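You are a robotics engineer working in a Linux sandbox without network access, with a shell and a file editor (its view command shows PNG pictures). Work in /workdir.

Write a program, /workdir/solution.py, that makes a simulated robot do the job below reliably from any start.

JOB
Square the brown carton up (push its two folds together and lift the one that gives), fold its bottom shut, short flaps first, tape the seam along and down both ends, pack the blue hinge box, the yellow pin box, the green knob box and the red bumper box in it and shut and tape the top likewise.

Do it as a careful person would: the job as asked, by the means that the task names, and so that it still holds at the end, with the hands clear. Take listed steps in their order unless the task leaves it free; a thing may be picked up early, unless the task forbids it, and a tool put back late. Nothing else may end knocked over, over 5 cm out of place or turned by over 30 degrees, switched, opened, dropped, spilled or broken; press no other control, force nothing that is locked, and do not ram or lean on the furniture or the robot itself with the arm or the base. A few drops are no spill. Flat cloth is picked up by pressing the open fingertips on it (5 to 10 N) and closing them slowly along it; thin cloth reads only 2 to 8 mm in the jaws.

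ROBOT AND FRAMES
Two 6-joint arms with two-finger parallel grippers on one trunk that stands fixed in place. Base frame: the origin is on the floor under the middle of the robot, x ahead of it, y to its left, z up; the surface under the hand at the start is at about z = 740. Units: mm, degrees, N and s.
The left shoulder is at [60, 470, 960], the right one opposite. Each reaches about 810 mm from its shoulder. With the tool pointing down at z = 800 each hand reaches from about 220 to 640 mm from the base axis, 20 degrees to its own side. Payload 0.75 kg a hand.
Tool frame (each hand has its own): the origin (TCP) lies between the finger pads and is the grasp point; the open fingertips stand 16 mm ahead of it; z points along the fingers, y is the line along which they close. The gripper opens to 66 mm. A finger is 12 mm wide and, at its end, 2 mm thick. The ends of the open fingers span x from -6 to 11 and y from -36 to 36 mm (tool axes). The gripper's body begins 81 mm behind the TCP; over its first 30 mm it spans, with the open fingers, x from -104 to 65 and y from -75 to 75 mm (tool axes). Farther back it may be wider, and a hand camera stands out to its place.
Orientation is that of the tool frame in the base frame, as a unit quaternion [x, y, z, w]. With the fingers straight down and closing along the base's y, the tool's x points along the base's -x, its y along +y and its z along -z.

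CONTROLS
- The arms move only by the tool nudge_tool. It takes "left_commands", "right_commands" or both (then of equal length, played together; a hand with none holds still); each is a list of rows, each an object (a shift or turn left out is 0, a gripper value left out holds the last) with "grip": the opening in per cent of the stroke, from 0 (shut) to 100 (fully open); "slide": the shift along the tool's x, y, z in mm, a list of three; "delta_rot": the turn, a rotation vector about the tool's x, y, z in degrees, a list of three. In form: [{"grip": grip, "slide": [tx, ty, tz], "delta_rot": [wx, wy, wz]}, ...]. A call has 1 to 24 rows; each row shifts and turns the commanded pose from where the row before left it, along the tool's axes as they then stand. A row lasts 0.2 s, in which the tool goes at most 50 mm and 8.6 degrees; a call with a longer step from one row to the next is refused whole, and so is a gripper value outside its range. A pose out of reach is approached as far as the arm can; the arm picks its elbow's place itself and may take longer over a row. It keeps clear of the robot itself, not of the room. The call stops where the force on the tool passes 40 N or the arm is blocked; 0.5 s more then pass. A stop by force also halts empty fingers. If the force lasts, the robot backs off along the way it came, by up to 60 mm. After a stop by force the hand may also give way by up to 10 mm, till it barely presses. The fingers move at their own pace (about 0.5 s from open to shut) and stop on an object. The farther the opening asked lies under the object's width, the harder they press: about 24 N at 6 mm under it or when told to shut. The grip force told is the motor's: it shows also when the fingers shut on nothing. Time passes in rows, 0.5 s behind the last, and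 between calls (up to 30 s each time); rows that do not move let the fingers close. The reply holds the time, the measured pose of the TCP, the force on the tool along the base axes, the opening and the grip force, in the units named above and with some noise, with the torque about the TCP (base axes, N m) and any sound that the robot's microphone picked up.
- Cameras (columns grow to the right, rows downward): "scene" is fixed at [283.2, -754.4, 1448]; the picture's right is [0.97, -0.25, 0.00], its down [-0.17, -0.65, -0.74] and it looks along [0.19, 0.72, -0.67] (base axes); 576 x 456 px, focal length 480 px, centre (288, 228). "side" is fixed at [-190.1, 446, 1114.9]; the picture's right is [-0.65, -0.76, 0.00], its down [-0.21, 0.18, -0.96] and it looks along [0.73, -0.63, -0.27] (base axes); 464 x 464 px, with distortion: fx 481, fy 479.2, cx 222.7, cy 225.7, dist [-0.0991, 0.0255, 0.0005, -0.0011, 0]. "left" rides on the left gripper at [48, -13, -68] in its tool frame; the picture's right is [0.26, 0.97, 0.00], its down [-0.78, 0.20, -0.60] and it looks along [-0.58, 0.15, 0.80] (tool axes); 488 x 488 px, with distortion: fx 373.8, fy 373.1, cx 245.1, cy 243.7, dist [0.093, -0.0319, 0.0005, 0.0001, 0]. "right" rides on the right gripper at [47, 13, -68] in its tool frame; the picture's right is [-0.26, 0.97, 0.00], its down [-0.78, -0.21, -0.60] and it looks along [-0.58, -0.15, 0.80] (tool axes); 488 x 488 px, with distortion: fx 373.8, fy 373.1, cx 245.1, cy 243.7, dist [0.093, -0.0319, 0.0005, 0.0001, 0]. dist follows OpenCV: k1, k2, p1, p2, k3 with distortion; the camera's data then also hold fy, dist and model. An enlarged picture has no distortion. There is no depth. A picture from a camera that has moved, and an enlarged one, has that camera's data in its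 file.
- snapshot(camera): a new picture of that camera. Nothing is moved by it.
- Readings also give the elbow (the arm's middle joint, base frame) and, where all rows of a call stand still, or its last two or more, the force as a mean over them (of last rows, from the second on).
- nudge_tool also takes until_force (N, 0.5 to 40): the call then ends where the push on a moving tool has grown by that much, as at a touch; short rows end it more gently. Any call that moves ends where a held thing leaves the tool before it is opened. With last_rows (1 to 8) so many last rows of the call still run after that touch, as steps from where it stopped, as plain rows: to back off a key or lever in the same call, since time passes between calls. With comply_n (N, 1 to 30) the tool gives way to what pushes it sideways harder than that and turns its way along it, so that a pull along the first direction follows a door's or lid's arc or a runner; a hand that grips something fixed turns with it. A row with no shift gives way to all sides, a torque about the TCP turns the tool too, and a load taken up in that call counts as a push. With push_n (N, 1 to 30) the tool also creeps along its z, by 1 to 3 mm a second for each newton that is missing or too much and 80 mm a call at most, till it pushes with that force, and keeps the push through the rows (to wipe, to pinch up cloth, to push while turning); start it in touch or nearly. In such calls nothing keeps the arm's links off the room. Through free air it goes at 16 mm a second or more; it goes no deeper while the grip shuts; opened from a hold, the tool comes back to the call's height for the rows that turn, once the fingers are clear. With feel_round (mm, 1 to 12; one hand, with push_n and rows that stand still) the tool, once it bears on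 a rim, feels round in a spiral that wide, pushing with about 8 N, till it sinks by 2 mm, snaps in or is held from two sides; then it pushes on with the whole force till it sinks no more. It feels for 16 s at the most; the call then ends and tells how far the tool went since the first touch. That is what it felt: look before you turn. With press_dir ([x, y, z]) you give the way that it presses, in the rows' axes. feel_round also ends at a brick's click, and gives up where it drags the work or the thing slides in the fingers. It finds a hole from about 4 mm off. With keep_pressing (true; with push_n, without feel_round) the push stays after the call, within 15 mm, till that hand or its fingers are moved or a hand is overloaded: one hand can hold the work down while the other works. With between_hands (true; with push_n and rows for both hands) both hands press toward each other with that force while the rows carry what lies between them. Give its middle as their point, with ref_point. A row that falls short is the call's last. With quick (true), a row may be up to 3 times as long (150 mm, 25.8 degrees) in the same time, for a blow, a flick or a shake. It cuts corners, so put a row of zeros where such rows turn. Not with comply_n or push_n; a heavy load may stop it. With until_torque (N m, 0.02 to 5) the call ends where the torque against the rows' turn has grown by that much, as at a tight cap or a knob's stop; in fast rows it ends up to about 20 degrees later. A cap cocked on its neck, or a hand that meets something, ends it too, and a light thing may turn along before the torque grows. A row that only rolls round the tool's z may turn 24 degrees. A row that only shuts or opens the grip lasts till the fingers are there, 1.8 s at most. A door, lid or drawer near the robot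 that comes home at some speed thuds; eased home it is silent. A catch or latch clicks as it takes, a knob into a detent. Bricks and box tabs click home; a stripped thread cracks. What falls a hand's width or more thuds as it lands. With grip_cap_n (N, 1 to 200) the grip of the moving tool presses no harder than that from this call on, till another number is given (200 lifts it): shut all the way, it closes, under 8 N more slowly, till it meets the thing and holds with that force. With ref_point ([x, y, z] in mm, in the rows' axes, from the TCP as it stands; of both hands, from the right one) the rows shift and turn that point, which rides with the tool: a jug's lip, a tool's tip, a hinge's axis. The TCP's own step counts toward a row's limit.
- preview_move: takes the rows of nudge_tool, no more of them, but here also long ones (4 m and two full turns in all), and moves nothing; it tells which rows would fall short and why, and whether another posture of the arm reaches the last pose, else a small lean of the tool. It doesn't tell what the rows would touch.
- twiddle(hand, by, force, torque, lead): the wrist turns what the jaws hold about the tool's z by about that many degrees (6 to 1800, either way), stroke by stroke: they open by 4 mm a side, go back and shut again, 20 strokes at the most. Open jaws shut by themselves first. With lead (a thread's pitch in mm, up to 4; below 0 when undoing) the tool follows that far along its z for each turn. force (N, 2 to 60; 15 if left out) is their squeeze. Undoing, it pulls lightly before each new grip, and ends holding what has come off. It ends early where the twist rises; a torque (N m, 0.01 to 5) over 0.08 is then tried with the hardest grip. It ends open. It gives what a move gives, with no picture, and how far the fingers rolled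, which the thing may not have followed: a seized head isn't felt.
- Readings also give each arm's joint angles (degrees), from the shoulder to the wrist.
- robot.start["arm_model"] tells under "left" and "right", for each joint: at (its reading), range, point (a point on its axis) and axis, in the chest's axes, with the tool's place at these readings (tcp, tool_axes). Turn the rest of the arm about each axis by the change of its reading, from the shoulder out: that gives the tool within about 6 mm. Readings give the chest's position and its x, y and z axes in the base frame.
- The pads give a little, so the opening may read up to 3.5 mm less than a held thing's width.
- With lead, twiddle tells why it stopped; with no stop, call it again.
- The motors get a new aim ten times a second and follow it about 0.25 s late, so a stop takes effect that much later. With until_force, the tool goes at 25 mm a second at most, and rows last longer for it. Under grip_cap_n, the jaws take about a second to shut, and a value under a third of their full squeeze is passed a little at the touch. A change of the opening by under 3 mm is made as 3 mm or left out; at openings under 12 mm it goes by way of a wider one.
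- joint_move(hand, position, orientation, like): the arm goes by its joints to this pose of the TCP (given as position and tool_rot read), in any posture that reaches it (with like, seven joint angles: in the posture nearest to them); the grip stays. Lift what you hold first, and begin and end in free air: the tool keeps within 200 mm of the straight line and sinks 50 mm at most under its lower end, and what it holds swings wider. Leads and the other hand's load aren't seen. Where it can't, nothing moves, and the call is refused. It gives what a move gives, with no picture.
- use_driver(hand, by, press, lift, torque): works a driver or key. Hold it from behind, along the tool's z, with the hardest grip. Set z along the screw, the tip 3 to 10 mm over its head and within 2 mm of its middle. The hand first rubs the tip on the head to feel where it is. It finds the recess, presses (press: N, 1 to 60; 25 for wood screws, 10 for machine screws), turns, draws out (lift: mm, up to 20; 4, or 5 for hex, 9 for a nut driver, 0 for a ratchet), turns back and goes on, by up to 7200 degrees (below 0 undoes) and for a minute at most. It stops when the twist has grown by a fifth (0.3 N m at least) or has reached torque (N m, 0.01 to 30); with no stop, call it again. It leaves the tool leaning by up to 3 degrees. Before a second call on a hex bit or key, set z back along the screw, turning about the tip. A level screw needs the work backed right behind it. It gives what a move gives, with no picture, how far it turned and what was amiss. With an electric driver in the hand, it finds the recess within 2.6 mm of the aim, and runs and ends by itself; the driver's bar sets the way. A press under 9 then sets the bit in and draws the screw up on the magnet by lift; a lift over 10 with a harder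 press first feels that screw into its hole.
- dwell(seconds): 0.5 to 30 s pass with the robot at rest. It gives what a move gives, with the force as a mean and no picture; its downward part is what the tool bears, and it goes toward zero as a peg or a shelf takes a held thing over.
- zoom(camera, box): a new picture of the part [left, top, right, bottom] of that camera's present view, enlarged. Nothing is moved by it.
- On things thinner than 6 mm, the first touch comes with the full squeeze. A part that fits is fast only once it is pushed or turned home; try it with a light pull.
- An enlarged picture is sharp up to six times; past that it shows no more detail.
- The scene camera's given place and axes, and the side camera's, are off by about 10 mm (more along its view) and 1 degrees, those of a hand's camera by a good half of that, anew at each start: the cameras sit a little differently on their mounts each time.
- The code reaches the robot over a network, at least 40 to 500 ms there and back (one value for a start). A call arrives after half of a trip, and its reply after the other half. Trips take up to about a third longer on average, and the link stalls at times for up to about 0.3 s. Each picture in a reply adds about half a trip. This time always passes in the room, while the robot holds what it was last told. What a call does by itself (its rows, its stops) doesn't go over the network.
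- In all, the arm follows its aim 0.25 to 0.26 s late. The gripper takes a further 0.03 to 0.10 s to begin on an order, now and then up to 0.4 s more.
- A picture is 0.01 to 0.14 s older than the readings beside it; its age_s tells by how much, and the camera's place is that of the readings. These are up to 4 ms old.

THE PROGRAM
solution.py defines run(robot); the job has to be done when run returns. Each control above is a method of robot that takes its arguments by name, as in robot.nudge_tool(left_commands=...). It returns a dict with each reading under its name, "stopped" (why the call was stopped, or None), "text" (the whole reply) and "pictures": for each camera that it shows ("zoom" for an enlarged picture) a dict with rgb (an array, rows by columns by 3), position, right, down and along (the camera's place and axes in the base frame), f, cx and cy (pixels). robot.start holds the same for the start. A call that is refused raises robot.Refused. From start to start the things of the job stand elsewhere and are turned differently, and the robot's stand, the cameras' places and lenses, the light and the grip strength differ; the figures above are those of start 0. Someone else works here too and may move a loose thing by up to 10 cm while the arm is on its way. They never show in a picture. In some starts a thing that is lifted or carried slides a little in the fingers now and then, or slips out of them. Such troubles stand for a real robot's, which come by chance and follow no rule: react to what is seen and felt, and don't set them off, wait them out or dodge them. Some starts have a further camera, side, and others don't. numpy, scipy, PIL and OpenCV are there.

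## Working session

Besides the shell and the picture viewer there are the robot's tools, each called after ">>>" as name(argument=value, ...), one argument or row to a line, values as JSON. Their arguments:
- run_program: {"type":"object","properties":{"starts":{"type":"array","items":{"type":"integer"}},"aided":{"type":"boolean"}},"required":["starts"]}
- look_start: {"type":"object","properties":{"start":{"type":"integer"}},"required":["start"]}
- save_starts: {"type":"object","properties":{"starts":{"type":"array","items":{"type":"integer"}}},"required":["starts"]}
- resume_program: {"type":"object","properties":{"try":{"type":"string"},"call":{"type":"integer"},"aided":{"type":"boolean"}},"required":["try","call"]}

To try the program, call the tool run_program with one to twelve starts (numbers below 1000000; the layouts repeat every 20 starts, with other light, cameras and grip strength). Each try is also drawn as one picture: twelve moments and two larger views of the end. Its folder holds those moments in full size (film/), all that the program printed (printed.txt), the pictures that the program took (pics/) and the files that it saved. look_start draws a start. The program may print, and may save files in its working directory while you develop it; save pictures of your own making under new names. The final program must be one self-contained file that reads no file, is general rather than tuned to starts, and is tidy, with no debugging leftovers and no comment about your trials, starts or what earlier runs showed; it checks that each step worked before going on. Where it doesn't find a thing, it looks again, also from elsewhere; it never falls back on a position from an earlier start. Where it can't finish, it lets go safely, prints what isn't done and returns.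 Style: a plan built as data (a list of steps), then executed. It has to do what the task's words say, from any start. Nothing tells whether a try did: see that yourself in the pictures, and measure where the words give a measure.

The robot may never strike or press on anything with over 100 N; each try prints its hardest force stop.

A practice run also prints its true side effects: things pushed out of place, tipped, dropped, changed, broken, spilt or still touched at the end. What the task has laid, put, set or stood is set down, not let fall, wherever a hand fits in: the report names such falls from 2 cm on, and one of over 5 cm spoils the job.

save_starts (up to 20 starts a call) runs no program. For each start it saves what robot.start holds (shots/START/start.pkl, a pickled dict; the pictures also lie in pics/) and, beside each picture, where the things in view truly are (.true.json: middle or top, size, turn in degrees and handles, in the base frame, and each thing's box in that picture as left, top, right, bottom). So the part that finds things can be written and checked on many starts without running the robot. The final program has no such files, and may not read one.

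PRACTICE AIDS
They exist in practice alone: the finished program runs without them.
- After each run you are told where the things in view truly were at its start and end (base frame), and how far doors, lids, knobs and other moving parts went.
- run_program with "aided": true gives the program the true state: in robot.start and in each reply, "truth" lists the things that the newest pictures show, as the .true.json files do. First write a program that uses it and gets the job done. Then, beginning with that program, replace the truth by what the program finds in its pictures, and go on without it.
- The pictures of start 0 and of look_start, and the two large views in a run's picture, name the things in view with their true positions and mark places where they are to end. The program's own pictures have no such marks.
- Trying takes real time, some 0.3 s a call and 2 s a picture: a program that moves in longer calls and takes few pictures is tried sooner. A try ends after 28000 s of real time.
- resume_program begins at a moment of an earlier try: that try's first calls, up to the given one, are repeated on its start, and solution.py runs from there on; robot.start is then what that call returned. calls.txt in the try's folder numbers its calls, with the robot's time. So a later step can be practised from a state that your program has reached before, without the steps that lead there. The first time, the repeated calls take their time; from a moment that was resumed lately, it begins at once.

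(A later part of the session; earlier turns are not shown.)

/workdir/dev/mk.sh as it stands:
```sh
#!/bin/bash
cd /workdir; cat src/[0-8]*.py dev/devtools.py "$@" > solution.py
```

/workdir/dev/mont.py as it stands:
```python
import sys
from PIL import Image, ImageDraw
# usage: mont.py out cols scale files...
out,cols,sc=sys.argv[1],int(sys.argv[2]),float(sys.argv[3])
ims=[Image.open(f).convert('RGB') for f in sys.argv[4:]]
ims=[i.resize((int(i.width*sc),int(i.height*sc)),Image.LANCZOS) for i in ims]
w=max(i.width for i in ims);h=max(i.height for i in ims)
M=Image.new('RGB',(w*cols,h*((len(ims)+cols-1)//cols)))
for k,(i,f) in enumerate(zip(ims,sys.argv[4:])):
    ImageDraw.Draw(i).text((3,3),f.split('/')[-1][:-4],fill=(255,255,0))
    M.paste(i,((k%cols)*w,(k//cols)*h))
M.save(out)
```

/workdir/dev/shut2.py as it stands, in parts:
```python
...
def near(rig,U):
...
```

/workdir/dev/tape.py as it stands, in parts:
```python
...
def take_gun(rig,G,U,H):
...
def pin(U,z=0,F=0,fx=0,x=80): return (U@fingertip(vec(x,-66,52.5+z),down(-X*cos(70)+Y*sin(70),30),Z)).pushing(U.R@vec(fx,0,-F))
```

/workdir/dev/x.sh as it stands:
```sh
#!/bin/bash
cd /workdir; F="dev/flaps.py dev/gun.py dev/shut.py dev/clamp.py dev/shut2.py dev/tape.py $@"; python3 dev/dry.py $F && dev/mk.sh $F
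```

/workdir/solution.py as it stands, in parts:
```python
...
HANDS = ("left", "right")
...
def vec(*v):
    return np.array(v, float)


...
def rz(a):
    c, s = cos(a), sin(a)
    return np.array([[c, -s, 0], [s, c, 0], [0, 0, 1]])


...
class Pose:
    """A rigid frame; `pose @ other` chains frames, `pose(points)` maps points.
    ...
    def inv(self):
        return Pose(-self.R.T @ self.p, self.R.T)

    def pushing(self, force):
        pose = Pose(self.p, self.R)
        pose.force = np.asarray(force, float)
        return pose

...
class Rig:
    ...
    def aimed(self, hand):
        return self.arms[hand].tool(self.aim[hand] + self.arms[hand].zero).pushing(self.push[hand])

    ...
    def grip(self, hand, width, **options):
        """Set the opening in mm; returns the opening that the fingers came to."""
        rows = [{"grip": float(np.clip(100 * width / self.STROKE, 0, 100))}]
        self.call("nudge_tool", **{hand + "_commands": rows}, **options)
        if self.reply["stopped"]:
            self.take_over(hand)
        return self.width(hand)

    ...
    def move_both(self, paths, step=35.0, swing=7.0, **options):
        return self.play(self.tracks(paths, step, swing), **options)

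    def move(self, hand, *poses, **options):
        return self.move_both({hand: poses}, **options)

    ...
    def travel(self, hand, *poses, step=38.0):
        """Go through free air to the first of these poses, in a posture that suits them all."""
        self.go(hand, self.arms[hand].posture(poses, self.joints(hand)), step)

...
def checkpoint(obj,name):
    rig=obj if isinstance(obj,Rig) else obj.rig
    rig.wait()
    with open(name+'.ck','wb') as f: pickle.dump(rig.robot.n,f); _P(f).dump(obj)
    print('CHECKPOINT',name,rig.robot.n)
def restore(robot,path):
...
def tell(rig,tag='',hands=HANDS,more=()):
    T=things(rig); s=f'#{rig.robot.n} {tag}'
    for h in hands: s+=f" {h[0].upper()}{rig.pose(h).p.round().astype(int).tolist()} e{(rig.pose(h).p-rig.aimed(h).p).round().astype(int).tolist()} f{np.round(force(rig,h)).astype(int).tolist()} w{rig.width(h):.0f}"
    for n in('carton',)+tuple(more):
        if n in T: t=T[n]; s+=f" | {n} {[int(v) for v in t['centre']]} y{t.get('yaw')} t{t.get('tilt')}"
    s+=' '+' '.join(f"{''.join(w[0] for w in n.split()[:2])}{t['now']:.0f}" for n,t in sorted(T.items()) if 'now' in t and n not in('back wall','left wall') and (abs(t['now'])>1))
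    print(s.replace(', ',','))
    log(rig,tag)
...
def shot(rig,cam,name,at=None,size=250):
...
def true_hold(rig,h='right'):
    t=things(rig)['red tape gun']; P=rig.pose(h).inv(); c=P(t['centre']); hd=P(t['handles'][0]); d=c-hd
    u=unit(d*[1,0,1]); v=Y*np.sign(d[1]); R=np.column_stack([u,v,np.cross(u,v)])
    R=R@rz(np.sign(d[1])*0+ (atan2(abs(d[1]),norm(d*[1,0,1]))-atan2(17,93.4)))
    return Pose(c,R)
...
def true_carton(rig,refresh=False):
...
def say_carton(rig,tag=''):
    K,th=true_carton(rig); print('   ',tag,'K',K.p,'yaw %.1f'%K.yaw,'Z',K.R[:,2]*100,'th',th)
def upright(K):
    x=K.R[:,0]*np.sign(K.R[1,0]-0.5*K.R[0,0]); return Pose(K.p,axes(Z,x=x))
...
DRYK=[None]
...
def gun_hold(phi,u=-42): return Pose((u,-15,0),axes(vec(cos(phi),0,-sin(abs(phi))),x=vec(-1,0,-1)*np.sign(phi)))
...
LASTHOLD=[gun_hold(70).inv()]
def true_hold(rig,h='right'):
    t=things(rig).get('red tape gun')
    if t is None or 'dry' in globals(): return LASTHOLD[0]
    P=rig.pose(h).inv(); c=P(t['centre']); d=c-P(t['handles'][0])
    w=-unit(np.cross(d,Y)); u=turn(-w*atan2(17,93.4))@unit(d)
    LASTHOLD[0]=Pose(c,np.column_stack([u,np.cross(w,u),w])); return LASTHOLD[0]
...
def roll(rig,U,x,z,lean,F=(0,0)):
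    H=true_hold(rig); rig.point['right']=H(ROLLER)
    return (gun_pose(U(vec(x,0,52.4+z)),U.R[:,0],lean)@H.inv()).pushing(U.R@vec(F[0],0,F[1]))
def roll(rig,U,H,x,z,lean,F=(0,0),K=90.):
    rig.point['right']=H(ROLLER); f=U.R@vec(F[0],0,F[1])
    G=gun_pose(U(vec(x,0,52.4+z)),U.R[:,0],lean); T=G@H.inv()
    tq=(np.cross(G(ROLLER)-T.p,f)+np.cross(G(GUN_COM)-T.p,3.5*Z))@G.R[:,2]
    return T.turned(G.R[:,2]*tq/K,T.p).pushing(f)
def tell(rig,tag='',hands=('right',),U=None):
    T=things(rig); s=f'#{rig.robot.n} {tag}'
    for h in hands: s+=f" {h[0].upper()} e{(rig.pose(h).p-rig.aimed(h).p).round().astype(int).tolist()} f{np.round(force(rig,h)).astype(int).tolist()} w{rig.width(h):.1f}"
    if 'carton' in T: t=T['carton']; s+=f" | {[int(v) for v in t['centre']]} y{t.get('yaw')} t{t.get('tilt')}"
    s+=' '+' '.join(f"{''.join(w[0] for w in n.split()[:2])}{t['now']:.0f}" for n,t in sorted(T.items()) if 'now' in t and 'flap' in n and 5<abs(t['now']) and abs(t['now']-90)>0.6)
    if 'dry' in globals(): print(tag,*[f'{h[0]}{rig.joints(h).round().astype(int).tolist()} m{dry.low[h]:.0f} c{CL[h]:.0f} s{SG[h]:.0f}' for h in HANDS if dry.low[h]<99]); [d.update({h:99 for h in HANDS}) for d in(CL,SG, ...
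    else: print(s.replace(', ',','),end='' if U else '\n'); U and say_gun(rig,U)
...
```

```bash
cd /workdir; cat src/10_arm.py; ls runs/063_start17 runs/063_start17/pics
```

```text
# ---------------------------------------------------------------- the robot

class Arm:
    """Kinematics of one arm, with the corrections that calibration finds.

    Joint angles are kept in the right arm's sense; the left arm mirrors them.
    """
    UPPER = vec(59.55, 0, 300)
    FORE, HAND = 300.0, 199.7
    LOW = vec(-175, -104, 2, -175, -105, -175)
    HIGH = vec(175, 70, 178, 175, 126, 175)
    STIFFNESS = vec(1350, 4500, 3800, 800, 1600, 250)   # N mm for each degree
    BODY = np.array([(0, -48, -89, 34), (0, 0, -89, 34), (0, 48, -89, 34), (46, -14, -80, 25), (46, 14, -80, 25),
                     (-74, 0, -140, 36), (0, 0, -130, 45), (0, 0, -170, 38)])   # balls: x, y, z, radius
    FRICTION = vec(0.26, 0.6, 0.43, 0.17, 0.13, 0.32)   # degrees that a joint stops short

    def __init__(self, name, start):
        self.name = name
        self.side = 1 if name == "left" else -1
        self.mirror = vec(-1, 1, 1, -1, 1, -1) if name == "left" else np.ones(6)
        self.shoulder = vec(*start["arm_model"][name]["point"][1]) + np.round(start["chest position"])
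        self.zero = np.zeros(6)
        self.mount = Pose()
        self.given_camera = self.read_pose(start).inv() @ picture_pose(start["pictures"][name])

    def read_pose(self, reply):
        return Pose(reply[self.name + "_position"],
                    Rotation.from_quat(reply[self.name + "_tool_rot"]).as_matrix())

    def read_joints(self, reply):
        coarse = np.delete(reply[self.name + "_joint angles"], 2) * self.mirror
        fine = self.joints(self.read_pose(reply), coarse)
        return coarse if fine is None or np.abs(fine - coarse).max() > 1 else fine

    def links(self, q):
        """Elbow, wrist and tool pose at these joint angles."""
        upper = rz(q[0]) @ ry(q[1])
        fore = upper @ ry(q[2])
        elbow = self.shoulder + upper @ self.UPPER
        wrist = elbow + self.FORE * fore[:, 2]
        R = fore @ rz(q[3]) @ ry(q[4]) @ rz(q[5])
        return elbow, wrist, Pose(wrist + self.HAND * R[:, 2], R)

    def tool(self, q):
        return self.links(q)[2]

    def balls(self, postures, width, held):
        """Centres (for each posture) and radii of balls that fill the arm, its hand and what it holds."""
        q = np.atleast_2d(postures)
        upper = Rotation.from_euler("ZY", q[:, :2], degrees=True)
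        fore = Rotation.from_euler("ZY", np.c_[q[:, 0], q[:, 1] + q[:, 2]], degrees=True)
        R = (fore * Rotation.from_euler("ZYZ", q[:, 3:], degrees=True)).as_matrix()
        elbow = self.shoulder + upper.apply(self.UPPER)
        wrist = elbow + fore.apply(self.FORE * Z)
        fingers = [(3, s * (width / 2 + 1 + 0.22 * d), 16 - d, 5 + 0.3 * d) for s in (1, -1) for d in (5, 22, 45, 70)]
        own = np.vstack([fingers, self.BODY, *held])
        hand = wrist[:, None] + np.einsum("nij,mj->nmi", R, own[:, :3] + self.HAND * Z)
        forearm = np.linspace(wrist, elbow, 7, axis=1)
        return np.concatenate([hand, forearm], 1), np.r_[own[:, 3], [36] * 7]

    def give(self, q, force, at=None):
        """How far the soft joints have to be aimed past q to exert a force, at the TCP or at a point."""
        elbow, wrist, tool = self.links(q)
        across = rz(q[0]) @ Y
        fore = rz(q[0]) @ ry(q[1] + q[2])
        shafts = [Z, across, across, fore[:, 2], fore @ rz(q[3]) @ Y, tool.R[:, 2]]
        levers = (tool.p if at is None else at) - np.array([self.shoulder] * 2 + [elbow] + [wrist] * 3)
        return (np.cross(shafts, levers) @ force) / self.STIFFNESS

    def sag(self, q):
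        """How far the joints have to be aimed past q to carry the arm itself."""
        elbow, _, tool = self.links(q)
        return self.give(q, 12 * Z, elbow) * (0, 1, 0, 0, 0, 0) + self.give(q, 6.2 * Z, tool.back(120).p)

    def joints(self, pose, near=None):
        """Joint angles that give this tool pose, or None if it is too far."""
        w = pose.p - self.HAND * pose.R[:, 2] - self.shoulder
        r, d, a = np.hypot(w[0], w[1]), norm(w), norm(self.UPPER)
        c = (a * a + d * d - self.FORE ** 2) / (2 * a * d)
        if abs(c) > 1:
            return None
        upper = atan2(r, w[2]) - np.degrees(np.arccos(c))
        fore = atan2(r - a * sin(upper), w[2] - a * cos(upper)) % 360
        waist, lift = atan2(w[1], w[0]), upper - atan2(self.UPPER[0], self.UPPER[2])
        M = (rz(waist) @ ry(fore)).T @ pose.R
        bend = np.degrees(np.arccos(np.clip(M[2, 2], -1, 1)))
        both = [vec(waist, lift, fore - lift, atan2(s * M[1, 2], s * M[0, 2]), s * bend,
                    atan2(s * M[2, 1], -s * M[2, 0])) for s in (1, -1)]
        if near is None:
            return both[0]
        return near + min((wrap(q - near) for q in both), key=lambda dq: np.abs(dq).sum())

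    def ways(self, poses):
        """For both postures of the wrist: the margin left on a way through these poses, and the first angles."""
        first = self.joints(poses[0])
        if first is None:
            return [(-99.0, None)]
        ways = []
        for start in (wrap(first), wrap(first * (1, 1, 1, 1, -1, 1) + (0, 0, 0, 180, 0, 180))):
            q, room = start, self.margin(start)
            for a, b in zip(poses, poses[1:]):
                for share in np.linspace(0, 1, 2 + int(a.gap(b)[1] / 8 + a.gap(b)[0] / 50))[1:]:
                    q = self.joints(a.toward(b, share), q)
                    room = min(room, self.margin(q))
            ways.append((room, start))
        return ways

    def room(self, poses):
        return max(room for room, _ in self.ways(poses))

    def posture(self, poses, near):
        """Joint angles for the first of these poses from which the arm can go through them all."""
        ways = [(min(room, 8) - np.abs(q - near).sum() / 200, q) for room, q in self.ways(poses) if room > 1.5]
        if not ways:
            raise Failed(f"the {self.name} hand cannot reach {poses[0].p.round()}")
        return max(ways, key=lambda way: way[0])[1]

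    def margin(self, q):
        """Degrees left to the nearest joint limit, for true joint angles."""
        if q is None:
            return -99.0
        return min((q - self.zero - self.LOW).min(), (self.HIGH - q + self.zero).min())

    @property
    def camera(self):
        """The hand camera's true pose in the tool frame."""
        return self.mount @ self.given_camera


def picture_pose(picture):
    R = np.column_stack([picture["right"], picture["down"], picture["along"]])
    return Pose(picture["position"], Rotation.from_matrix(R).as_matrix())


class View:
    """A picture together with the pose and the lens of its camera."""

    def __init__(self, picture, camera):
        self.camera = camera
        self.rgb = picture["rgb"]
        self.given = self.pose = picture_pose(picture)
        self.focal = vec(picture["f"], picture.get("fy", picture["f"]))
        self.centre = vec(picture["cx"], picture["cy"])
        self.dist = np.array(picture.get("dist", np.zeros(5)), float)
        self.joints = self.width = None

    def pixels(self, points, pose=None):
        """Where points show; those behind or far beside the camera land far outside."""
        local = (pose or self.pose).inv()(points)
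        xy = local[..., :2] / np.maximum(local[..., 2:], 1e-3)
        r2 = np.minimum((xy ** 2).sum(-1, keepdims=True), 1.5)
        xy = xy * (1 + self.dist[0] * r2 + self.dist[1] * r2 ** 2)
        return np.clip(xy * self.focal + self.centre - 0.5, -1e4, 1e4)

    def local_rays(self, pixels):
        xy = seen = (np.asarray(pixels, float) + 0.5 - self.centre) / self.focal
        for _ in range(6):
            r2 = (xy ** 2).sum(-1, keepdims=True)
            xy = seen / (1 + self.dist[0] * r2 + self.dist[1] * r2 ** 2)
        return unit(np.concatenate([xy, np.ones_like(xy[..., :1])], -1))

    def on_level(self, pixels, z):
        """The points at height z that show at these pixels."""
        rays = self.local_rays(pixels) @ self.pose.R.T
        return self.pose.p + rays * (z - self.pose.p[2]) / np.minimum(rays[..., 2:], -1e-3)

    def inside(self, pixels, border=3):
        size = vec(*self.rgb.shape[1::-1])
        return ((pixels >= border) & (pixels <= size - 1 - border)).all(-1)


class Rig:
    """Moves the two arms in true (calibrated) coordinates and takes their pictures.

    The joints are soft, so each command is aimed off by what friction, sag and
    the wanted force will take away.
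    """
    STROKE = 66.0

    def __init__(self, robot):
        self.robot = robot
        self.reply = robot.start
        self.arms = {h: Arm(h, robot.start) for h in HANDS}
        self.sent, self.aim, self.push, self.trend, self.trim, self.load = {}, {}, {}, {}, {}, {}
        self.held = {hand: [] for hand in HANDS}   # balls in the tool frame
        self.point = {hand: np.zeros(3) for hand in HANDS}   # where in the tool frame forces act
        self.blocks = {}                           # what to keep clear of: name -> (pose, half sizes)
        for hand in HANDS:
            self.load[hand] = (0.0, np.zeros(3))
            self.take_over(hand)

    def take_over(self, hand):
        """The robot has dropped its command and holds the measured pose."""
        self.sent[hand] = self.arms[hand].read_pose(self.reply)
        self.aim[hand] = self.arms[hand].read_joints(self.reply)
        self.push[hand], self.trend[hand], self.trim[hand] = np.zeros(3), np.zeros(6), np.zeros(6)

    def joints(self, hand):
        return self.arms[hand].read_joints(self.reply) + self.arms[hand].zero

    def pose(self, hand):
        return self.arms[hand].tool(self.joints(hand))

    def aimed(self, hand):
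        return self.arms[hand].tool(self.aim[hand] + self.arms[hand].zero).pushing(self.push[hand])

    def width(self, hand):
        return self.reply[hand + "_gripper_width"]

    def call(self, control, **arguments):
        self.reply = getattr(self.robot, control)(**arguments)
        return self.reply

    def wait(self, seconds=0.5):
        self.call("dwell", seconds=seconds)

    def grip(self, hand, width, **options):
        """Set the opening in mm; returns the opening that the fingers came to."""
        rows = [{"grip": float(np.clip(100 * width / self.STROKE, 0, 100))}]
        self.call("nudge_tool", **{hand + "_commands": rows}, **options)
        if self.reply["stopped"]:
            self.take_over(hand)
        return self.width(hand)

    def command(self, hand, q, force):
        """The pose to send so that the arm comes to these true joint angles."""
        arm, (weight, middle) = self.arms[hand], self.load[hand]
        read = q - arm.zero
        self.trend[hand] = np.clip(self.trend[hand] + (read - self.aim[hand]) / 0.2, -1, 1)
        self.aim[hand], self.push[hand] = read, force
        return arm.tool(read + arm.FRICTION * self.trend[hand] + self.trim[hand] + arm.sag(q)
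                        + arm.give(q, force, arm.tool(q)(self.point[hand]))
                        + arm.give(q, weight * Z, arm.tool(q)(middle)))

    def play(self, tracks, **options):
        """Run equally long lists of (true joint angles, force); True if not stopped."""
        rows = {h: [] for h in tracks}
        for points in zip(*tracks.values()):
            goals = {h: self.command(h, *point) for h, point in zip(tracks, points)}
            count = max(1, int(np.ceil(max(np.divide(self.sent[h].gap(goals[h]), (48, 8.3)).max() for h in goals))))
            for hand, goal in goals.items():
                for left in range(count, 0, -1):
                    pose = self.sent[hand].toward(goal, 1 / left)
                    step, self.sent[hand] = self.sent[hand].inv() @ pose, pose
                    rows[hand].append({"slide": step.p.tolist(), "delta_rot": turn_of(step.R).tolist()})
        for first in range(0, len(rows[hand]), 24):
            self.call("nudge_tool", **{h + "_commands": r[first:first + 24] for h, r in rows.items()}, **options)
            if self.reply["stopped"]:
                for hand in tracks:
                    self.take_over(hand)
                return False
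        return True

    def tracks(self, paths, step=35.0, swing=7.0):
        """Joint angles and forces along straight lines through equally many poses for each hand."""
        here = {h: self.aimed(h) for h in paths}
        tracks = {h: [(self.aim[h] + self.arms[h].zero, None)] for h in paths}
        for goals in zip(*paths.values()):
            gaps = np.array([(*here[h].gap(goal), norm(goal.force - here[h].force)) for h, goal in zip(paths, goals)])
            done, stride = 0.0, 1 / max(1, np.ceil((gaps / (step, swing, step)).max()))
            while done < 0.9999:
                for share in np.minimum(1, done + stride / 2 ** np.arange(6)):
                    poses = {h: here[h].toward(goal, share) for h, goal in zip(paths, goals)}
                    joints = {h: self.arms[h].joints(poses[h], tracks[h][-1][0]) for h in paths}
                    for hand, q in joints.items():
                        if self.arms[hand].margin(q) < 1.5:
                            raise Failed(f"the {hand} hand cannot reach {poses[hand].p.round()}")
                    if all(np.abs(q - tracks[h][-1][0]).max() < 11 for h, q in joints.items()):
                        break
                for hand in paths:
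                    tracks[hand].append((joints[hand], poses[hand].force))
                done = share
            here = dict(zip(paths, goals))
        return {h: track[1:] for h, track in tracks.items()}

    def move_both(self, paths, step=35.0, swing=7.0, **options):
        return self.play(self.tracks(paths, step, swing), **options)

    def move(self, hand, *poses, **options):
        return self.move_both({hand: poses}, **options)

    def swing(self, goals, step=38.0):
        """Go to these true joint angles (a set for each hand), straight in joint space."""
        starts = {h: self.aim[h] + self.arms[h].zero for h in goals}
        count = 1
        for hand, goal in goals.items():
            self.trim[hand] = np.zeros(6)
            poses = [self.arms[hand].tool(q) for q in np.linspace(starts[hand], goal, 13)]
            gaps = np.array([a.gap(b) for a, b in zip(poses, poses[1:])])
            count = max(count, int(np.ceil(12 * (gaps / (step, step / 5)).max())))
        return self.play({h: [(q, np.zeros(3)) for q in np.linspace(starts[h], goal, count + 1)[1:]]
                          for h, goal in goals.items()})

    def clearance(self, hand, postures, but=()):
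        """For each posture, how near the arm comes to a block or to the other arm."""
        other = HANDS[1 - HANDS.index(hand)]
        centres, radii = self.arms[hand].balls(postures, self.width(hand), self.held[hand])
        theirs, sizes = self.arms[other].balls(self.joints(other), self.width(other), self.held[other])
        gaps = [(cdist(centres.reshape(-1, 3), theirs[0]) - sizes).min(1).reshape(len(centres), -1)]
        for name, (pose, half) in self.blocks.items():
            if name not in but:
                beyond = np.abs(pose.inv()(centres)) - half
                gaps.append(np.linalg.norm(np.maximum(beyond, 0), axis=-1) + np.minimum(beyond.max(-1), 0))
        return (np.min(gaps, 0) - radii).min(1)

    def route(self, hand, goal, room=30.0):
        """Postures to swing through so that the arm gets to the goal clear of everything."""
        arm, weights = self.arms[hand], vec(7, 7, 5, 2.5, 3.5, 1.5)
        ends = np.array([self.aim[hand] + arm.zero, goal])
        near = self.clearance(hand, ends) - 2

        def length(*postures):
            return np.linalg.norm(np.diff(postures, axis=0) * weights, axis=1).sum()

        def free(a, b):
            postures = np.linspace(a, b, 2 + int(length(a, b) / 15))
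            away = np.linalg.norm((postures[:, None] - ends) * weights, axis=-1)
            return (self.clearance(hand, postures) >= np.minimum(room, (near + 0.12 * away).min(1))).all()

        if free(*ends):
            return [goal]
        random, reached, routes = np.random.default_rng(0), ([], []), []
        for i in range(900):
            middle = ends[0] + random.uniform() * (ends[1] - ends[0])
            via = np.clip(middle + random.normal(size=6) * (50 + i / 3) / weights,
                          arm.LOW + arm.zero + 5, arm.HIGH + arm.zero - 5)
            linked = [free(end, via) for end in ends]
            if all(linked):
                routes.append([via, goal])
            elif any(linked):
                side = linked.index(True)
                reached[side].append(via)
                for other in sorted(reached[1 - side], key=lambda q: length(q, via))[:2]:
                    if free(via, other):
                        routes.append([other, via, goal] if side else [via, other, goal])
            if len(routes) >= 12:
                break
        if not routes:
            raise Failed(f"the {hand} arm finds no free way")
        return min(routes, key=lambda vias: length(ends[0], *vias))

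    def travel(self, hand, *poses, step=38.0):
        """Go through free air to the first of these poses, in a posture that suits them all."""
        self.go(hand, self.arms[hand].posture(poses, self.joints(hand)), step)

    def go(self, hand, goal, step=38.0):
        for _ in range(3):
            if all(self.swing({hand: q}, step) for q in self.route(hand, goal)):
                if np.abs(self.joints(hand) - goal).max() > 30:
                    self.jump(hand, goal)
                return
        raise Failed(f"the {hand} arm is held up on its way")

    def jump(self, hand, q):
        """Let the robot find its own way to these true joint angles; the command is then known exactly."""
        arm = self.arms[hand]
        pose = arm.tool(q - arm.zero)
        self.call("joint_move", hand=hand, position=pose.p.tolist(),
                  orientation=Rotation.from_matrix(pose.R).as_quat().tolist(),
                  like=np.insert((q - arm.zero) * arm.mirror, 2, 0).tolist())
        self.take_over(hand)
        if not self.reply["stopped"]:
            self.sent[hand], self.aim[hand] = pose, q - arm.zero

    def settle(self, hands, within=1.0, tries=4):
        """In free air, aim off by what the joints still fall short."""
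        for _ in range(tries):
            off = [h for h in hands if max(self.pose(h).gap(self.aimed(h))) > within]
            if not off:
                return
            for hand in off:
                miss = self.aim[hand] - self.arms[hand].read_joints(self.reply)
                self.trim[hand] = self.trim[hand] + 0.8 * miss
                self.trend[hand] = np.clip(self.trend[hand] + miss / 0.4, -1, 1)
            self.move_both({h: [self.aimed(h)] for h in off})

    def look(self, hand):
        view = View(self.robot.snapshot(camera=hand)["pictures"][hand], hand)
        arm = self.arms[hand]
        view.joints, view.width = arm.read_joints(self.reply), self.width(hand)
        view.pose = self.true_camera(view, arm.zero, arm.mount)
        return view

    def true_camera(self, view, zero, mount):
        arm = self.arms[view.camera]
        return arm.tool(view.joints + zero) @ mount @ arm.tool(view.joints).inv() @ view.given

runs/063_start17:
calls.txt
d.ck
e.ck
film
film.png
h1.pkl
h1.png
pics
printed.txt
s1.pkl
s1.png
s2.pkl
s2.png
s3.pkl
s3.png
solution.py
t.ck

runs/063_start17/pics:
164_right.json
164_right.png
167_zoom.json
167_zoom.png
187_zoom.json
187_zoom.png
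188_zoom.json
188_zoom.png
```

```bash
cd /workdir; ls runs/061_start17/*.ck runs/062_start17/*; grep CHECK runs/061_start17/printed.txt; python3 dev/mont.py tmp/m.png 3 1 runs/062_start17/h0.png runs/063_start17/h1.png runs/063_start17/s1.png
```

```text
runs/061_start17/a.ck
runs/061_start17/f.ck
runs/062_start17/calls.txt
runs/062_start17/film.png
runs/062_start17/g.ck
runs/062_start17/h0.pkl
runs/062_start17/h0.png
runs/062_start17/printed.txt
runs/062_start17/solution.py

runs/062_start17/film:
00_151s.png
01_159s.png
02_170s.png
03_170s.png
04_179s.png
05_190s.png
06_202s.png
07_213s.png
08_227s.png
09_227s.png
10_240s.png
11_240s.png

runs/062_start17/pics:
153_right.json
153_right.png
CHECKPOINT f 85
CHECKPOINT a 101
```

View /workdir/tmp/m.png

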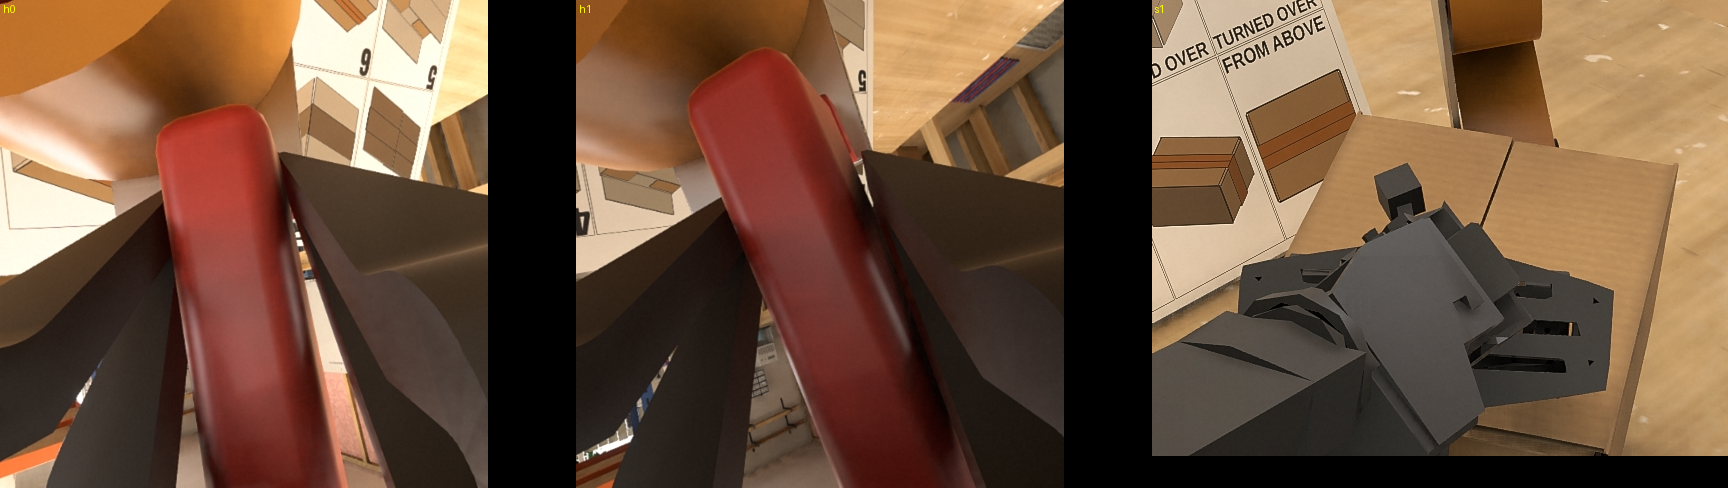

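```bash
cd /workdir; sed -i 's/rig.travel(.left.,hold(V,90,35),hold(V,85)); rig.move(.left.,hold(V,85,8),hold(V,85),hold(V,85,0,16),step=6)/rig.travel("left",hold(V,50,35),hold(V,45)); rig.move("left",hold(V,45,8),hold(V,45),hold(V,45,0,18),step=6)/' dev/shut2.py
cat >> dev/tape.py <<'EOF'
def tape1(rig,U):
    H=true_hold(rig); r=lambda *a:roll(rig,U,H,*a); L=-12
    A=rig.aimed('left')
    rig.move('right',r(-150,-55,L),r(-135.5,-55,L),step=8)
    rig.move_both({'right':[r(-135.5,-55,L,(6.5,0))],'left':[A.pushing(A.force-3*U.R[:,0])]},step=3); tell(rig,'wall',U=U)
    rig.move('right',r(-135.5,0,L,(6.5,0)),step=6); tell(rig,'wall',U=U)
    rig.move_both({'right':[r(-137,4,L),r(-139,25,L),r(-130,35,L),r(-112,30,L)],'left':[A]*4},step=8); tell(rig,'edge',U=U)
    H=true_hold(rig)
    rig.move('right',r(-112,12,L),r(-112,12,L,(1,-9)),step=4); tell(rig,'land',U=U)
    rig.move('right',r(-45,12,L,(2,-9)),step=8); tell(rig,'top',U=U); shot(rig,'right','h1'); checkpoint(rig,'t')
def tape2(rig,U):
    H=true_hold(rig); r=lambda *a:roll(rig,U,H,*a); L=-12
    A=rig.aimed('left')
    rig.move('left',A.pushing(0*Z),A+Z*25,step=8); tell(rig,'free',U=U); rig.grip('left',0)
    rig.travel('left',pin(U,30),pin(U)); rig.move('left',pin(U,5),pin(U),pin(U,0,14),step=6); tell(rig,'pin',HANDS,U=U); say_carton(rig)
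    rig.move('right',r(30,12,L,(2,-9)),step=8); tell(rig,'top',U=U)
    rig.move('right',r(114,12,L,(2,-9)),step=8); tell(rig,'top',U=U); checkpoint(rig,'e')
def tape3(rig,U):
    H=true_hold(rig); r=lambda *a:roll(rig,U,H,*a)
    rig.move('right',r(116,14,-12),r(122,24,10),r(140,22,40),r(146,-4,60),step=10,swing=5); tell(rig,'edge',U=U)
    H=true_hold(rig)
    rig.move_both({'right':[r(135.5,-6,60),r(135.5,-6,60,(-7,0))],'left':[pin(U,0,16),pin(U,0,18,3)]},step=3); tell(rig,'wall',U=U)
    rig.move('right',r(135.5,-35,60,(-7,0)),step=6); tell(rig,'wall',U=U)
    rig.move('right',r(135.5,-62,60,(-7,0)),step=6); tell(rig,'wall',U=U); checkpoint(rig,'d')
    for lean,x in((45,136),(35,140),(25,146)):
        rig.move('right',r(x,-62,lean,(-5,0)),step=6,swing=3); tell(rig,'cut',U=U)
    rig.move_both({'right':[r(146,-62,25),r(200,-62,25)],'left':[pin(U,0,12)]*2},step=10); tell(rig,'off',U=U)
    shot(rig,'side','s2',U(vec(100,0,20)),130); shot(rig,'scene','s3',U(vec(0,0,20)),180)
EOF
cat > dev/e40.py <<'EOF'
def run(robot):
    rig=restore(robot,'061_start17/f'); DRYK[0]=Pose((385,-190,876),rz(130)); U=upright(true_carton(rig)[0])
    U=Pose((388,-189,876),rz(129))
    near(rig,U); checkpoint(rig,'a'); U=upright(true_carton(rig)[0])
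    H=gun_hold(-45); LASTHOLD[0]=H.inv()
    take_gun(rig,Pose((470,-550,769),rz(10)),U,H); checkpoint(rig,'g')
    tape1(rig,U); tape2(rig,U); tape3(rig,U)
EOF
cat runs/061_start17/solution.py | tail -8; dev/x.sh dev/e40.py | tail -30
```

```text
        force=float(np.clip(force+np.clip((goal-phi-3)*0.1,-1,1),5,11)); phi=max(phi,0)
    rig.move_both({'right':[near_push(V,90,16)],'left':[far_push(U,90,8,0,1)]},step=5); say(rig,'near',U); V=felt()
    del rig.blocks['flap']
    rig.move('left',far_push(V,90),far_push(V,90,0,25)-V.R[:,1]*20,far_push(V,90,0,60)-V.R[:,1]*20,step=10); say(rig,'free',U)
    rig.travel('left',hold(V,90,35),hold(V,85)); rig.move('left',hold(V,85,8),hold(V,85),hold(V,85,0,16),step=6)
    rig.move('right',near_push(V,90),near_push(V,90,0,50),step=10); say(rig,'held',U); say_carton(rig)
def run(robot):
    rig=restore(robot,'057_start17/w'); DRYK[0]=Pose((385,-185,876),rz(130)); U=Pose((388,-189,876),rz(129.3)); rig.move('left',rig.aimed('left').back(25)); shut(rig,U); near(rig,U); checkpoint(rig,'a')
   felt 4.6    felt 1.5 goal 15 now 15 r 74 F 6.0    felt 1.5 goal 30 now 30 r 75 F 5.7    felt 1.5 goal 45 now 45 r 71 F 5.4    felt 1.5 goal 60 now 60 r 65 F 5.1    felt 1.5 goal 75 now 75 r 59 F 5.0    felt 1.5 goal 90 now 90 r 53 F 5.0 near l[-54, 38, 75, 129, -25, 24] m32 c69 s25 r[34, 17, 90, 0, 73, 85] m36 c-7 s73
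   felt 1.5 free l[-52, 34, 71, 139, -32, 13] m32 c47 s25
held l[-69, 41, 64, 29, 29, 143] m24 c31 s2 r[34, 15, 83, 0, 82, 85] m45 c43 s73
grip r[-29, 27, 138, 129, 35, 16] m29 c-36 s34
raised r[-4, 4, 114, -28, 55, 81] m41 c-36 s28
there r[0, 5, 98, 39, 47, -59] m55 c-1 s26
wall l[-69, 41, 64, 29, 29, 143] m29 c99 s29 r[-2, 8, 97, 52, 61, -53] m63 c64 s49
wall r[-2, 6, 89, 48, 68, -44] m59 c99 s62
edge l[-69, 41, 64, 29, 29, 143] m29 c99 s29 r[4, -1, 89, 37, 62, -40] m62 c99 s61
land r[6, -2, 94, 34, 56, -43] m65 c99 s56
top r[15, -8, 100, 30, 51, -33] m72 c76 s51
free l[-69, 40, 62, 26, 32, 146] m29 c76 s29
pin l[-43, 54, 46, 119, -74, 92] m16 c45 s0
top r[28, -12, 105, 20, 45, -17] m73 c59 s45
top r[45, -13, 106, 4, 42, 7] m72 c33 s42
edge r[95, 33, 69, -70, 92, 34] m34 c39 s42
wall l[-43, 54, 46, 119, -74, 92] m16 c51 s74 r[95, 34, 72, -75, 95, 31] m32 c42 s91
wall r[95, 36, 74, -75, 94, 35] m32 c38 s94
wall r[95, 39, 76, -75, 93, 39] m32 c38 s93
cut r[92, 25, 85, -68, 83, 45] m33 c39 s83
cut r[88, 18, 90, -63, 77, 47] m45 c34 s77
cut r[84, 11, 95, -59, 69, 49] m52 c30 s69
off l[-43, 54, 46, 119, -74, 92] m16 c30 s74 r[87, 14, 87, -52, 68, 52] m56 c30 s63
```

>>> run_program(
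  starts=[17],
  aided=true,
)

```text
start 17: the program crashed; ended at 91 s after 42 calls; force stops 0; side effects: spares board was pushed out of place; spares gun is still touched; picture: runs/064_start17/film.png
truly, at the start (base frame, mm): brown carton middle [440.0, -150.0, 742.0], turned -90.0 degrees; blue hinge box middle [395.0, 180.0, 769.0], turned -90.0 degrees; brown carton inside top [395.0, -150.0, 828.0], turned -90.0 degrees; yellow pin box middle [395.0, 65.0, 764.0], turned -90.0 degrees; green knob box middle [485.0, 180.0, 769.0], turned -90.0 degrees; red bumper box middle [485.0, 65.0, 761.0], turned -90.0 degrees; spares board middle [440.0, 125.0, 744.0], turned -90.0 degrees; brown carton left bottom flap middle [350.0, -115.0, 749.0], turned to 0.0 degrees (shut 90.0, open 0.0); brown carton front bottom flap middle [346.0, -150.0, 742.0], turned to 0.0 degrees (shut 90.0, open 0.0); brown carton left wall middle [440.0, -115.0, 749.0], turned to 2.0 degrees (shut 90.0, open 0.0); brown carton back bottom flap middle [346.0, -320.0, 752.0], turned to 0.0 degrees (shut 90.0, open 0.0); brown carton back wall middle [440.0, -320.0, 752.0], turned to 178.0 degrees (shut 90.0, open 0.0); brown carton right bottom flap middle [350.0, -355.0, 745.0], turned to -0.0 degrees (shut 90.0, open 0.0); brown carton left top flap middle [530.0, -115.0, 749.0], turned to 0.0 degrees (shut 90.0, open 0.0); brown carton front top flap middle [534.0, -150.0, 742.0], turned to 0.0 degrees (shut 90.0, open 0.0); brown carton right wall middle [440.0, -355.0, 745.0], turned to 2.0 degrees (shut 90.0, open 0.0)
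truly, at the end (base frame, mm): brown carton middle [437.0, -34.0, 742.0], turned -91.0 degrees; blue hinge box middle [396.0, 256.0, 769.0], turned -91.0 degrees; brown carton inside top [393.0, -33.0, 828.0], turned -91.0 degrees; yellow pin box middle [394.0, 141.0, 764.0], turned -91.0 degrees; green knob box middle [486.0, 254.0, 769.0], turned -91.0 degrees; red bumper box middle [483.0, 139.0, 761.0], turned -91.0 degrees; red tape gun middle [441.0, -455.0, 936.0], turned 93.0 degrees; brown carton back bottom flap middle [340.0, -202.0, 752.0], turned to 0.0 degrees (shut 90.0, open 0.0); brown carton back wall middle [433.0, -204.0, 752.0], turned to 178.0 degrees (shut 90.0, open 0.0); brown carton front bottom flap middle [344.0, -32.0, 742.0], turned to 0.0 degrees (shut 90.0, open 0.0); brown carton right bottom flap middle [343.0, -237.0, 745.0], turned to -0.0 degrees (shut 90.0, open 0.0); brown carton left bottom flap middle [348.0, 3.0, 749.0], turned to 0.0 degrees (shut 90.0, open 0.0); brown carton right wall middle [433.0, -240.0, 745.0], turned to 2.0 degrees (shut 90.0, open 0.0); brown carton left wall middle [438.0, 1.0, 749.0], turned to 2.0 degrees (shut 90.0, open 0.0); brown carton back top flap middle [527.0, -206.0, 752.0], turned to 0.0 degrees (shut 90.0, open 0.0); brown carton front top flap middle [531.0, -37.0, 742.0], turned to 0.0 degrees (shut 90.0, open 0.0)
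truly, parts that move: brown carton left bottom flap turns from 90 (shut) to 0 (open) degrees: 0 at the start, 0 to 0 on the way, 0 at the end; brown carton front bottom flap turns from 90 (shut) to 0 (open) degrees: 0 at the start, 0 to 0 on the way, 0 at the end; brown carton left wall turns from 90 (shut) to 0 (open) degrees: 2 at the start, 2 to 2 on the way, 2 at the end; brown carton back bottom flap turns from 90 (shut) to 0 (open) degrees: 0 at the start, 0 to 0 on the way, 0 at the end; brown carton back wall turns from 90 (shut) to 0 (open) degrees: 178 at the start, 178 to 178 on the way, 178 at the end; brown carton right bottom flap turns from 90 (shut) to 0 (open) degrees: -0 at the start, -0 to -0 on the way, -0 at the end; brown carton left top flap turns from 90 (shut) to 0 (open) degrees: 0 at the start, 0 to 0 on the way, 0 at the end; brown carton front top flap turns from 90 (shut) to 0 (open) degrees: 0 at the start, 0 to 0 on the way, 0 at the end
90.0 Z [100.   -0.    0.1] th 2.0
CHECKPOINT a 103
#112 grip R e[-3,-2,-1] f[5,-1,-4] w21.7 | [440,-150,742] y-90.0 t0 
     hold [-45.9 -14.3  -0.9] phi 44.8 twist -1.1 [ 619.7 -573.7  768.8] 
#114 raised R e[-3,-4,-4] f[1,-1,0] w21.8 | [440,-150,742] y-90.0 t0 
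     hold [-43.9 -16.6   2.9] phi 46.7 twist 0.5 [ 435.8 -502.9  756. ] 
#116 there R e[9,-9,16] f[-28,4,-9] w22.1 | [440,-150,742] y-90.0 t0      hold [-43.5 -20.4   2.3] phi 48.5 twist 3.3 inU [-219.1  -12.2    4.7] lean -2.4 side 0.1 
CHECKPOINT g 117
#119 wall R e[-4,4,-8] f[3184,163,-1498] w21.8 | [437,-35,742] y-91.0 t0      hold [-42.2 -19.4   3.3] phi 48.2 twist -0.3 inU [-100.8    4.6    6.6] lean -22.4 side 0.9 
#120 wall R e[-3,5,-7] f[1560,223,425] w21.7 | [437,-34,742] y-91.0 t0      hold [-42.5 -19.5   3.2] phi 48.0 twist -0.6 inU [-96.6   1.2  63.7] lean -23.6 side 0.2 
#121 edge R e[2,-31,-5] f[278,235,260] w21.7 | [437,-34,742] y-91.0 t0      hold [-43.1 -19.6   2.7] phi 47.8 twist -0.5 inU [-155.    -6.2   73.8] lean -7.9 side -1.2 
#122 land R e[2,-30,-3] f[288,212,142] w21.7 | [437,-34,742] y-91.0 t0      hold [-43.7 -19.5   2.4] phi 48.0 twist -1.1 inU [-164.1   -0.9   53.3] lean -4.9 side 0.1 
#123 top R e[2,-91,-3] f[416,231,39] w21.7 | [437,-34,742] y-91.0 t0      hold [-43.4 -19.3   2.3] phi 48.2 twist -0.9 inU [-155.7   -0.3   54. ] lean -5.5 side 0.2 
CHECKPOINT t 125
#126 free R e[2,-91,-4] f[417,231,48] w21.7 | [437,-34,742] y-91.0 t0      hold [-43.5 -19.4   2.8] phi 48.1 twist -1.0 inU [-155.7   -0.1   53. ] lean -5.5 side 0.3 
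Traceback (most recent call last):
  File "solution.py", line 1048, in run
    tape1(rig,U); tape2(rig,U); tape3(rig,U)
                  ~~~~~^^^^^^^
  File "solution.py", line 1028, in tape2
    rig.travel('left',pin(U,30),pin(U)); rig.move('left',pin(U,5),pin(U),pin(U,0,14),step=6); tell(rig,'pin',HANDS,U=U); say_carton(rig)
    ~~~~~~~~~~^^^^^^^^^^^^^^^^^^^^^^^^^
  File "solution.py", line 479, in travel
    self.go(hand, self.arms[hand].posture(poses, self.joints(hand)), step)
                  ~~~~~~~~~~~~~~~~~~~~~~~^^^^^^^^^^^^^^^^^^^^^^^^^^
  File "solution.py", line 250, in posture
    raise Failed(f"the {self.name} hand cannot reach {poses[0].p.round()}")
<run_path>.Failed: the left hand cannot reach [ 520. -150.  835.]
```

>>> resume_program(
  try="061_start17",
  call=85,
  aided=true,
)

```text
start 17: the program ran to its end; ended at 297 s after 57 calls; force stops 0; side effects: spares carton back bottom is still touched; spares gun is still touched; picture: runs/065_start17/film.png
truly, at the start (base frame, mm): brown carton middle [440.0, -150.0, 742.0], turned -90.0 degrees; blue hinge box middle [395.0, 180.0, 769.0], turned -90.0 degrees; brown carton inside top [395.0, -150.0, 828.0], turned -90.0 degrees; yellow pin box middle [395.0, 65.0, 764.0], turned -90.0 degrees; green knob box middle [485.0, 180.0, 769.0], turned -90.0 degrees; red bumper box middle [485.0, 65.0, 761.0], turned -90.0 degrees; spares board middle [440.0, 125.0, 744.0], turned -90.0 degrees; brown carton left bottom flap middle [350.0, -115.0, 749.0], turned to 0.0 degrees (shut 90.0, open 0.0); brown carton front bottom flap middle [346.0, -150.0, 742.0], turned to 0.0 degrees (shut 90.0, open 0.0); brown carton left wall middle [440.0, -115.0, 749.0], turned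 to 2.0 degrees (shut 90.0, open 0.0); brown carton back bottom flap middle [346.0, -320.0, 752.0], turned to 0.0 degrees (shut 90.0, open 0.0); brown carton back wall middle [440.0, -320.0, 752.0], turned to 178.0 degrees (shut 90.0, open 0.0); brown carton right bottom flap middle [350.0, -355.0, 745.0], turned to -0.0 degrees (shut 90.0, open 0.0); brown carton left top flap middle [530.0, -115.0, 749.0], turned to 0.0 degrees (shut 90.0, open 0.0); brown carton front top flap middle [534.0, -150.0, 742.0], turned to 0.0 degrees (shut 90.0, open 0.0); brown carton right wall middle [440.0, -355.0, 745.0], turned to 2.0 degrees (shut 90.0, open 0.0)
truly, at the end (base frame, mm): brown carton middle [205.0, -5.0, 873.0], turned -79.0 degrees; blue hinge box middle [395.0, 180.0, 769.0], turned -90.0 degrees; brown carton inside top [290.0, 11.0, 917.0], turned -79.0 degrees; green knob box middle [485.0, 181.0, 769.0], turned -90.0 degrees; red bumper box middle [486.0, 66.0, 761.0], turned -90.0 degrees; red tape gun middle [244.0, -60.0, 1042.0], turned -84.0 degrees; brown carton right bottom flap middle [307.0, -69.0, 919.0], turned to 90.0 degrees (shut 90.0, open 0.0); brown carton right wall middle [313.0, -112.0, 873.0], turned to 87.7 degrees (shut 90.0, open 0.0); brown carton back bottom flap middle [334.0, 13.0, 923.0], turned to 90.3 degrees (shut 90.0, open 0.0); brown carton back wall middle [377.0, 21.0, 873.0], turned to 92.3 degrees (shut 90.0, open 0.0); brown carton front bottom flap middle [247.0, 3.0, 923.0], turned to 89.9 degrees (shut 90.0, open 0.0); brown carton left bottom flap middle [275.0, 85.0, 919.0], turned to 90.0 degrees (shut 90.0, open 0.0); brown carton right top flap middle [314.0, -114.0, 783.0], turned to -3.3 degrees (shut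 90.0, open 0.0); brown carton back top flap middle [363.0, 18.0, 781.0], turned to 18.4 degrees (shut 90.0, open 0.0); brown carton left wall middle [269.0, 128.0, 873.0], turned to 87.7 degrees (shut 90.0, open 0.0); brown carton front top flap middle [205.0, -5.0, 779.0], turned to 0.3 degrees (shut 90.0, open 0.0)
truly, parts that move: brown carton left bottom flap turns from 90 (shut) to 0 (open) degrees: 0 at the start, 0 to 92.9 on the way, 90 at the end; brown carton front bottom flap turns from 90 (shut) to 0 (open) degrees: 0 at the start, -0.1 to 90.3 on the way, 89.9 at the end; brown carton left wall turns from 90 (shut) to 0 (open) degrees: 2 at the start, 2 to 88.5 on the way, 87.7 at the end; brown carton back bottom flap turns from 90 (shut) to 0 (open) degrees: 0 at the start, -0.1 to 90.3 on the way, 90.3 at the end; brown carton back wall turns from 90 (shut) to 0 (open) degrees: 178 at the start, 91.5 to 178 on the way, 92.3 at the end; brown carton right bottom flap turns from 90 (shut) to 0 (open) degrees: -0 at the start, -0 to 96.8 on the way, 90 at the end; brown carton left top flap turns from 90 (shut) to 0 (open) degrees: 0 at the start, 0 to 0 on the way, 0 at the end; brown carton front top flap turns from 90 (shut) to 0 (open) degrees: 0 at the start, 0 to 7.3 on the way, 0.3 at the end
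-21] f[2,0,4] w21.8 | [312,-244,876] y-48.0 t90      hold [-42.6 -20.5  -3.1] phi 46.5 twist -0.7 inU [-131.3    9.5   37.9] lean -6.3 side 2.9 
   #121 heard snap, rip
#121 top R e[12,-18,-18] f[-12,3,11] w25.1 | [308,-241,876] y-49.0 t90      hold [-44.5 -20.8  -2.4] phi 47.8 twist -10.7 inU [-119.5   12.8   32.7] lean 4.7 side 3.3 
CHECKPOINT t 123
#124 free R e[1,1,-19] f[-8,-3,10] w21.9 | [277,-194,876] y-44.0 t90      hold [-46.8 -20.8  -5.6] phi 42.5 twist -0.2 inU [-56.3  -3.1  37.1] lean -8.3 side -1.4 
#127 pin L e[2,0,6] f[-1,1,-17] w0.0 R e[0,1,-20] f[-8,-3,12] w21.9 | [276,-193,876] y-45.0 t90      hold [-47.2 -20.8  -5.9] phi 41.9 twist -0.7 inU [-56.6  -3.5  35.6] lean -7.9 side -1.9 
     K [ 339.  -133.   876.2] yaw 135.4 Z [   0.1   -0.  -100. ] th 88.0
   #128 heard rip
#128 top R e[17,-19,-19] f[-14,3,13] w27.5 | [253,-168,876] y-49.0 t90      hold [-50.  -22.   -4.4] phi 45.3 twist -13.9 inU [-30.5  -0.9  30.5] lean -1.3 side -0.5 
#129 top R e[8,-9,-23] f[-8,1,12] w28.3 | [217,-48,876] y-70.0 t91 bt17     hold [-49.9 -22.3  -4.5] phi 47.5 twist -14.4 inU [68.9  8.5 27.2] lean -2.0 side 2.4 
CHECKPOINT e 130
   #132 heard snap
#132 edge R e[3,1,-1] f[-1,-2,5] w21.9 | [211,-35,873] y-73.0 t90 bt18     hold [-53.9 -23.1  -4.4] phi 73.4 twist 3.0 inU [192.2  83.5  26.6] lean 45.8 side 26.7 
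#133 wall R e[18,-7,-2] f[1,0,3] w22.0 | [212,-37,875] y-72.0 t91 bt18     hold [-52.2 -18.6  -2.9] phi 101.7 twist 2.7 inU [122.2  87.3  92.2] lean 75.2 side 30.8 
#134 wall R e[19,-7,-2] f[0,-2,3] w22.0 | [212,-37,875] y-72.0 t91 bt18     hold [-52.6 -18.1  -3.4] phi 101.9 twist 2.5 inU [120.8  88.4  64.5] lean 75.9 side 30.9 
#135 wall R e[20,-6,0] f[0,-2,-1] w21.9 | [212,-37,873] y-73.0 t90 bt18     hold [-52.1 -18.2  -3.8] phi 102.0 twist 1.0 inU [118.2  87.   47.9] lean 78.7 side 31.0 
CHECKPOINT d 136
#137 cut R e[16,-3,-2] f[0,0,3] w21.8 | [212,-37,873] y-73.0 t90 bt18     hold [-52.6 -18.9  -3.8] phi 102.8 twist 0.7 inU [109.8  89.8  43.4] lean 63.1 side 31.3 
#138 cut R e[16,-5,-5] f[-1,-2,5] w21.9 | [212,-37,873] y-73.0 t90 bt18     hold [-51.5 -19.4  -4.6] phi 101.9 twist 1.5 inU [103.1  87.6  36.9] lean 52.8 side 30.3 
#139 cut R e[14,-6,-2] f[2,4,3] w21.9 | [212,-37,873] y-73.0 t90 bt18     hold [-52.  -20.2  -4.6] phi 99.6 twist 1.9 inU [96.6 81.9 31.8] lean 43.0 side 27.7 
#140 off R e[12,-3,1] f[-2,4,-1] w25.4 | [205,-5,873] y-79.0 t90 bt18     hold [-54.4 -21.1  -5. ] phi 101.1 twist -14.2 inU [137.9  87.   46.9] lean 48.9 side 27.7
```

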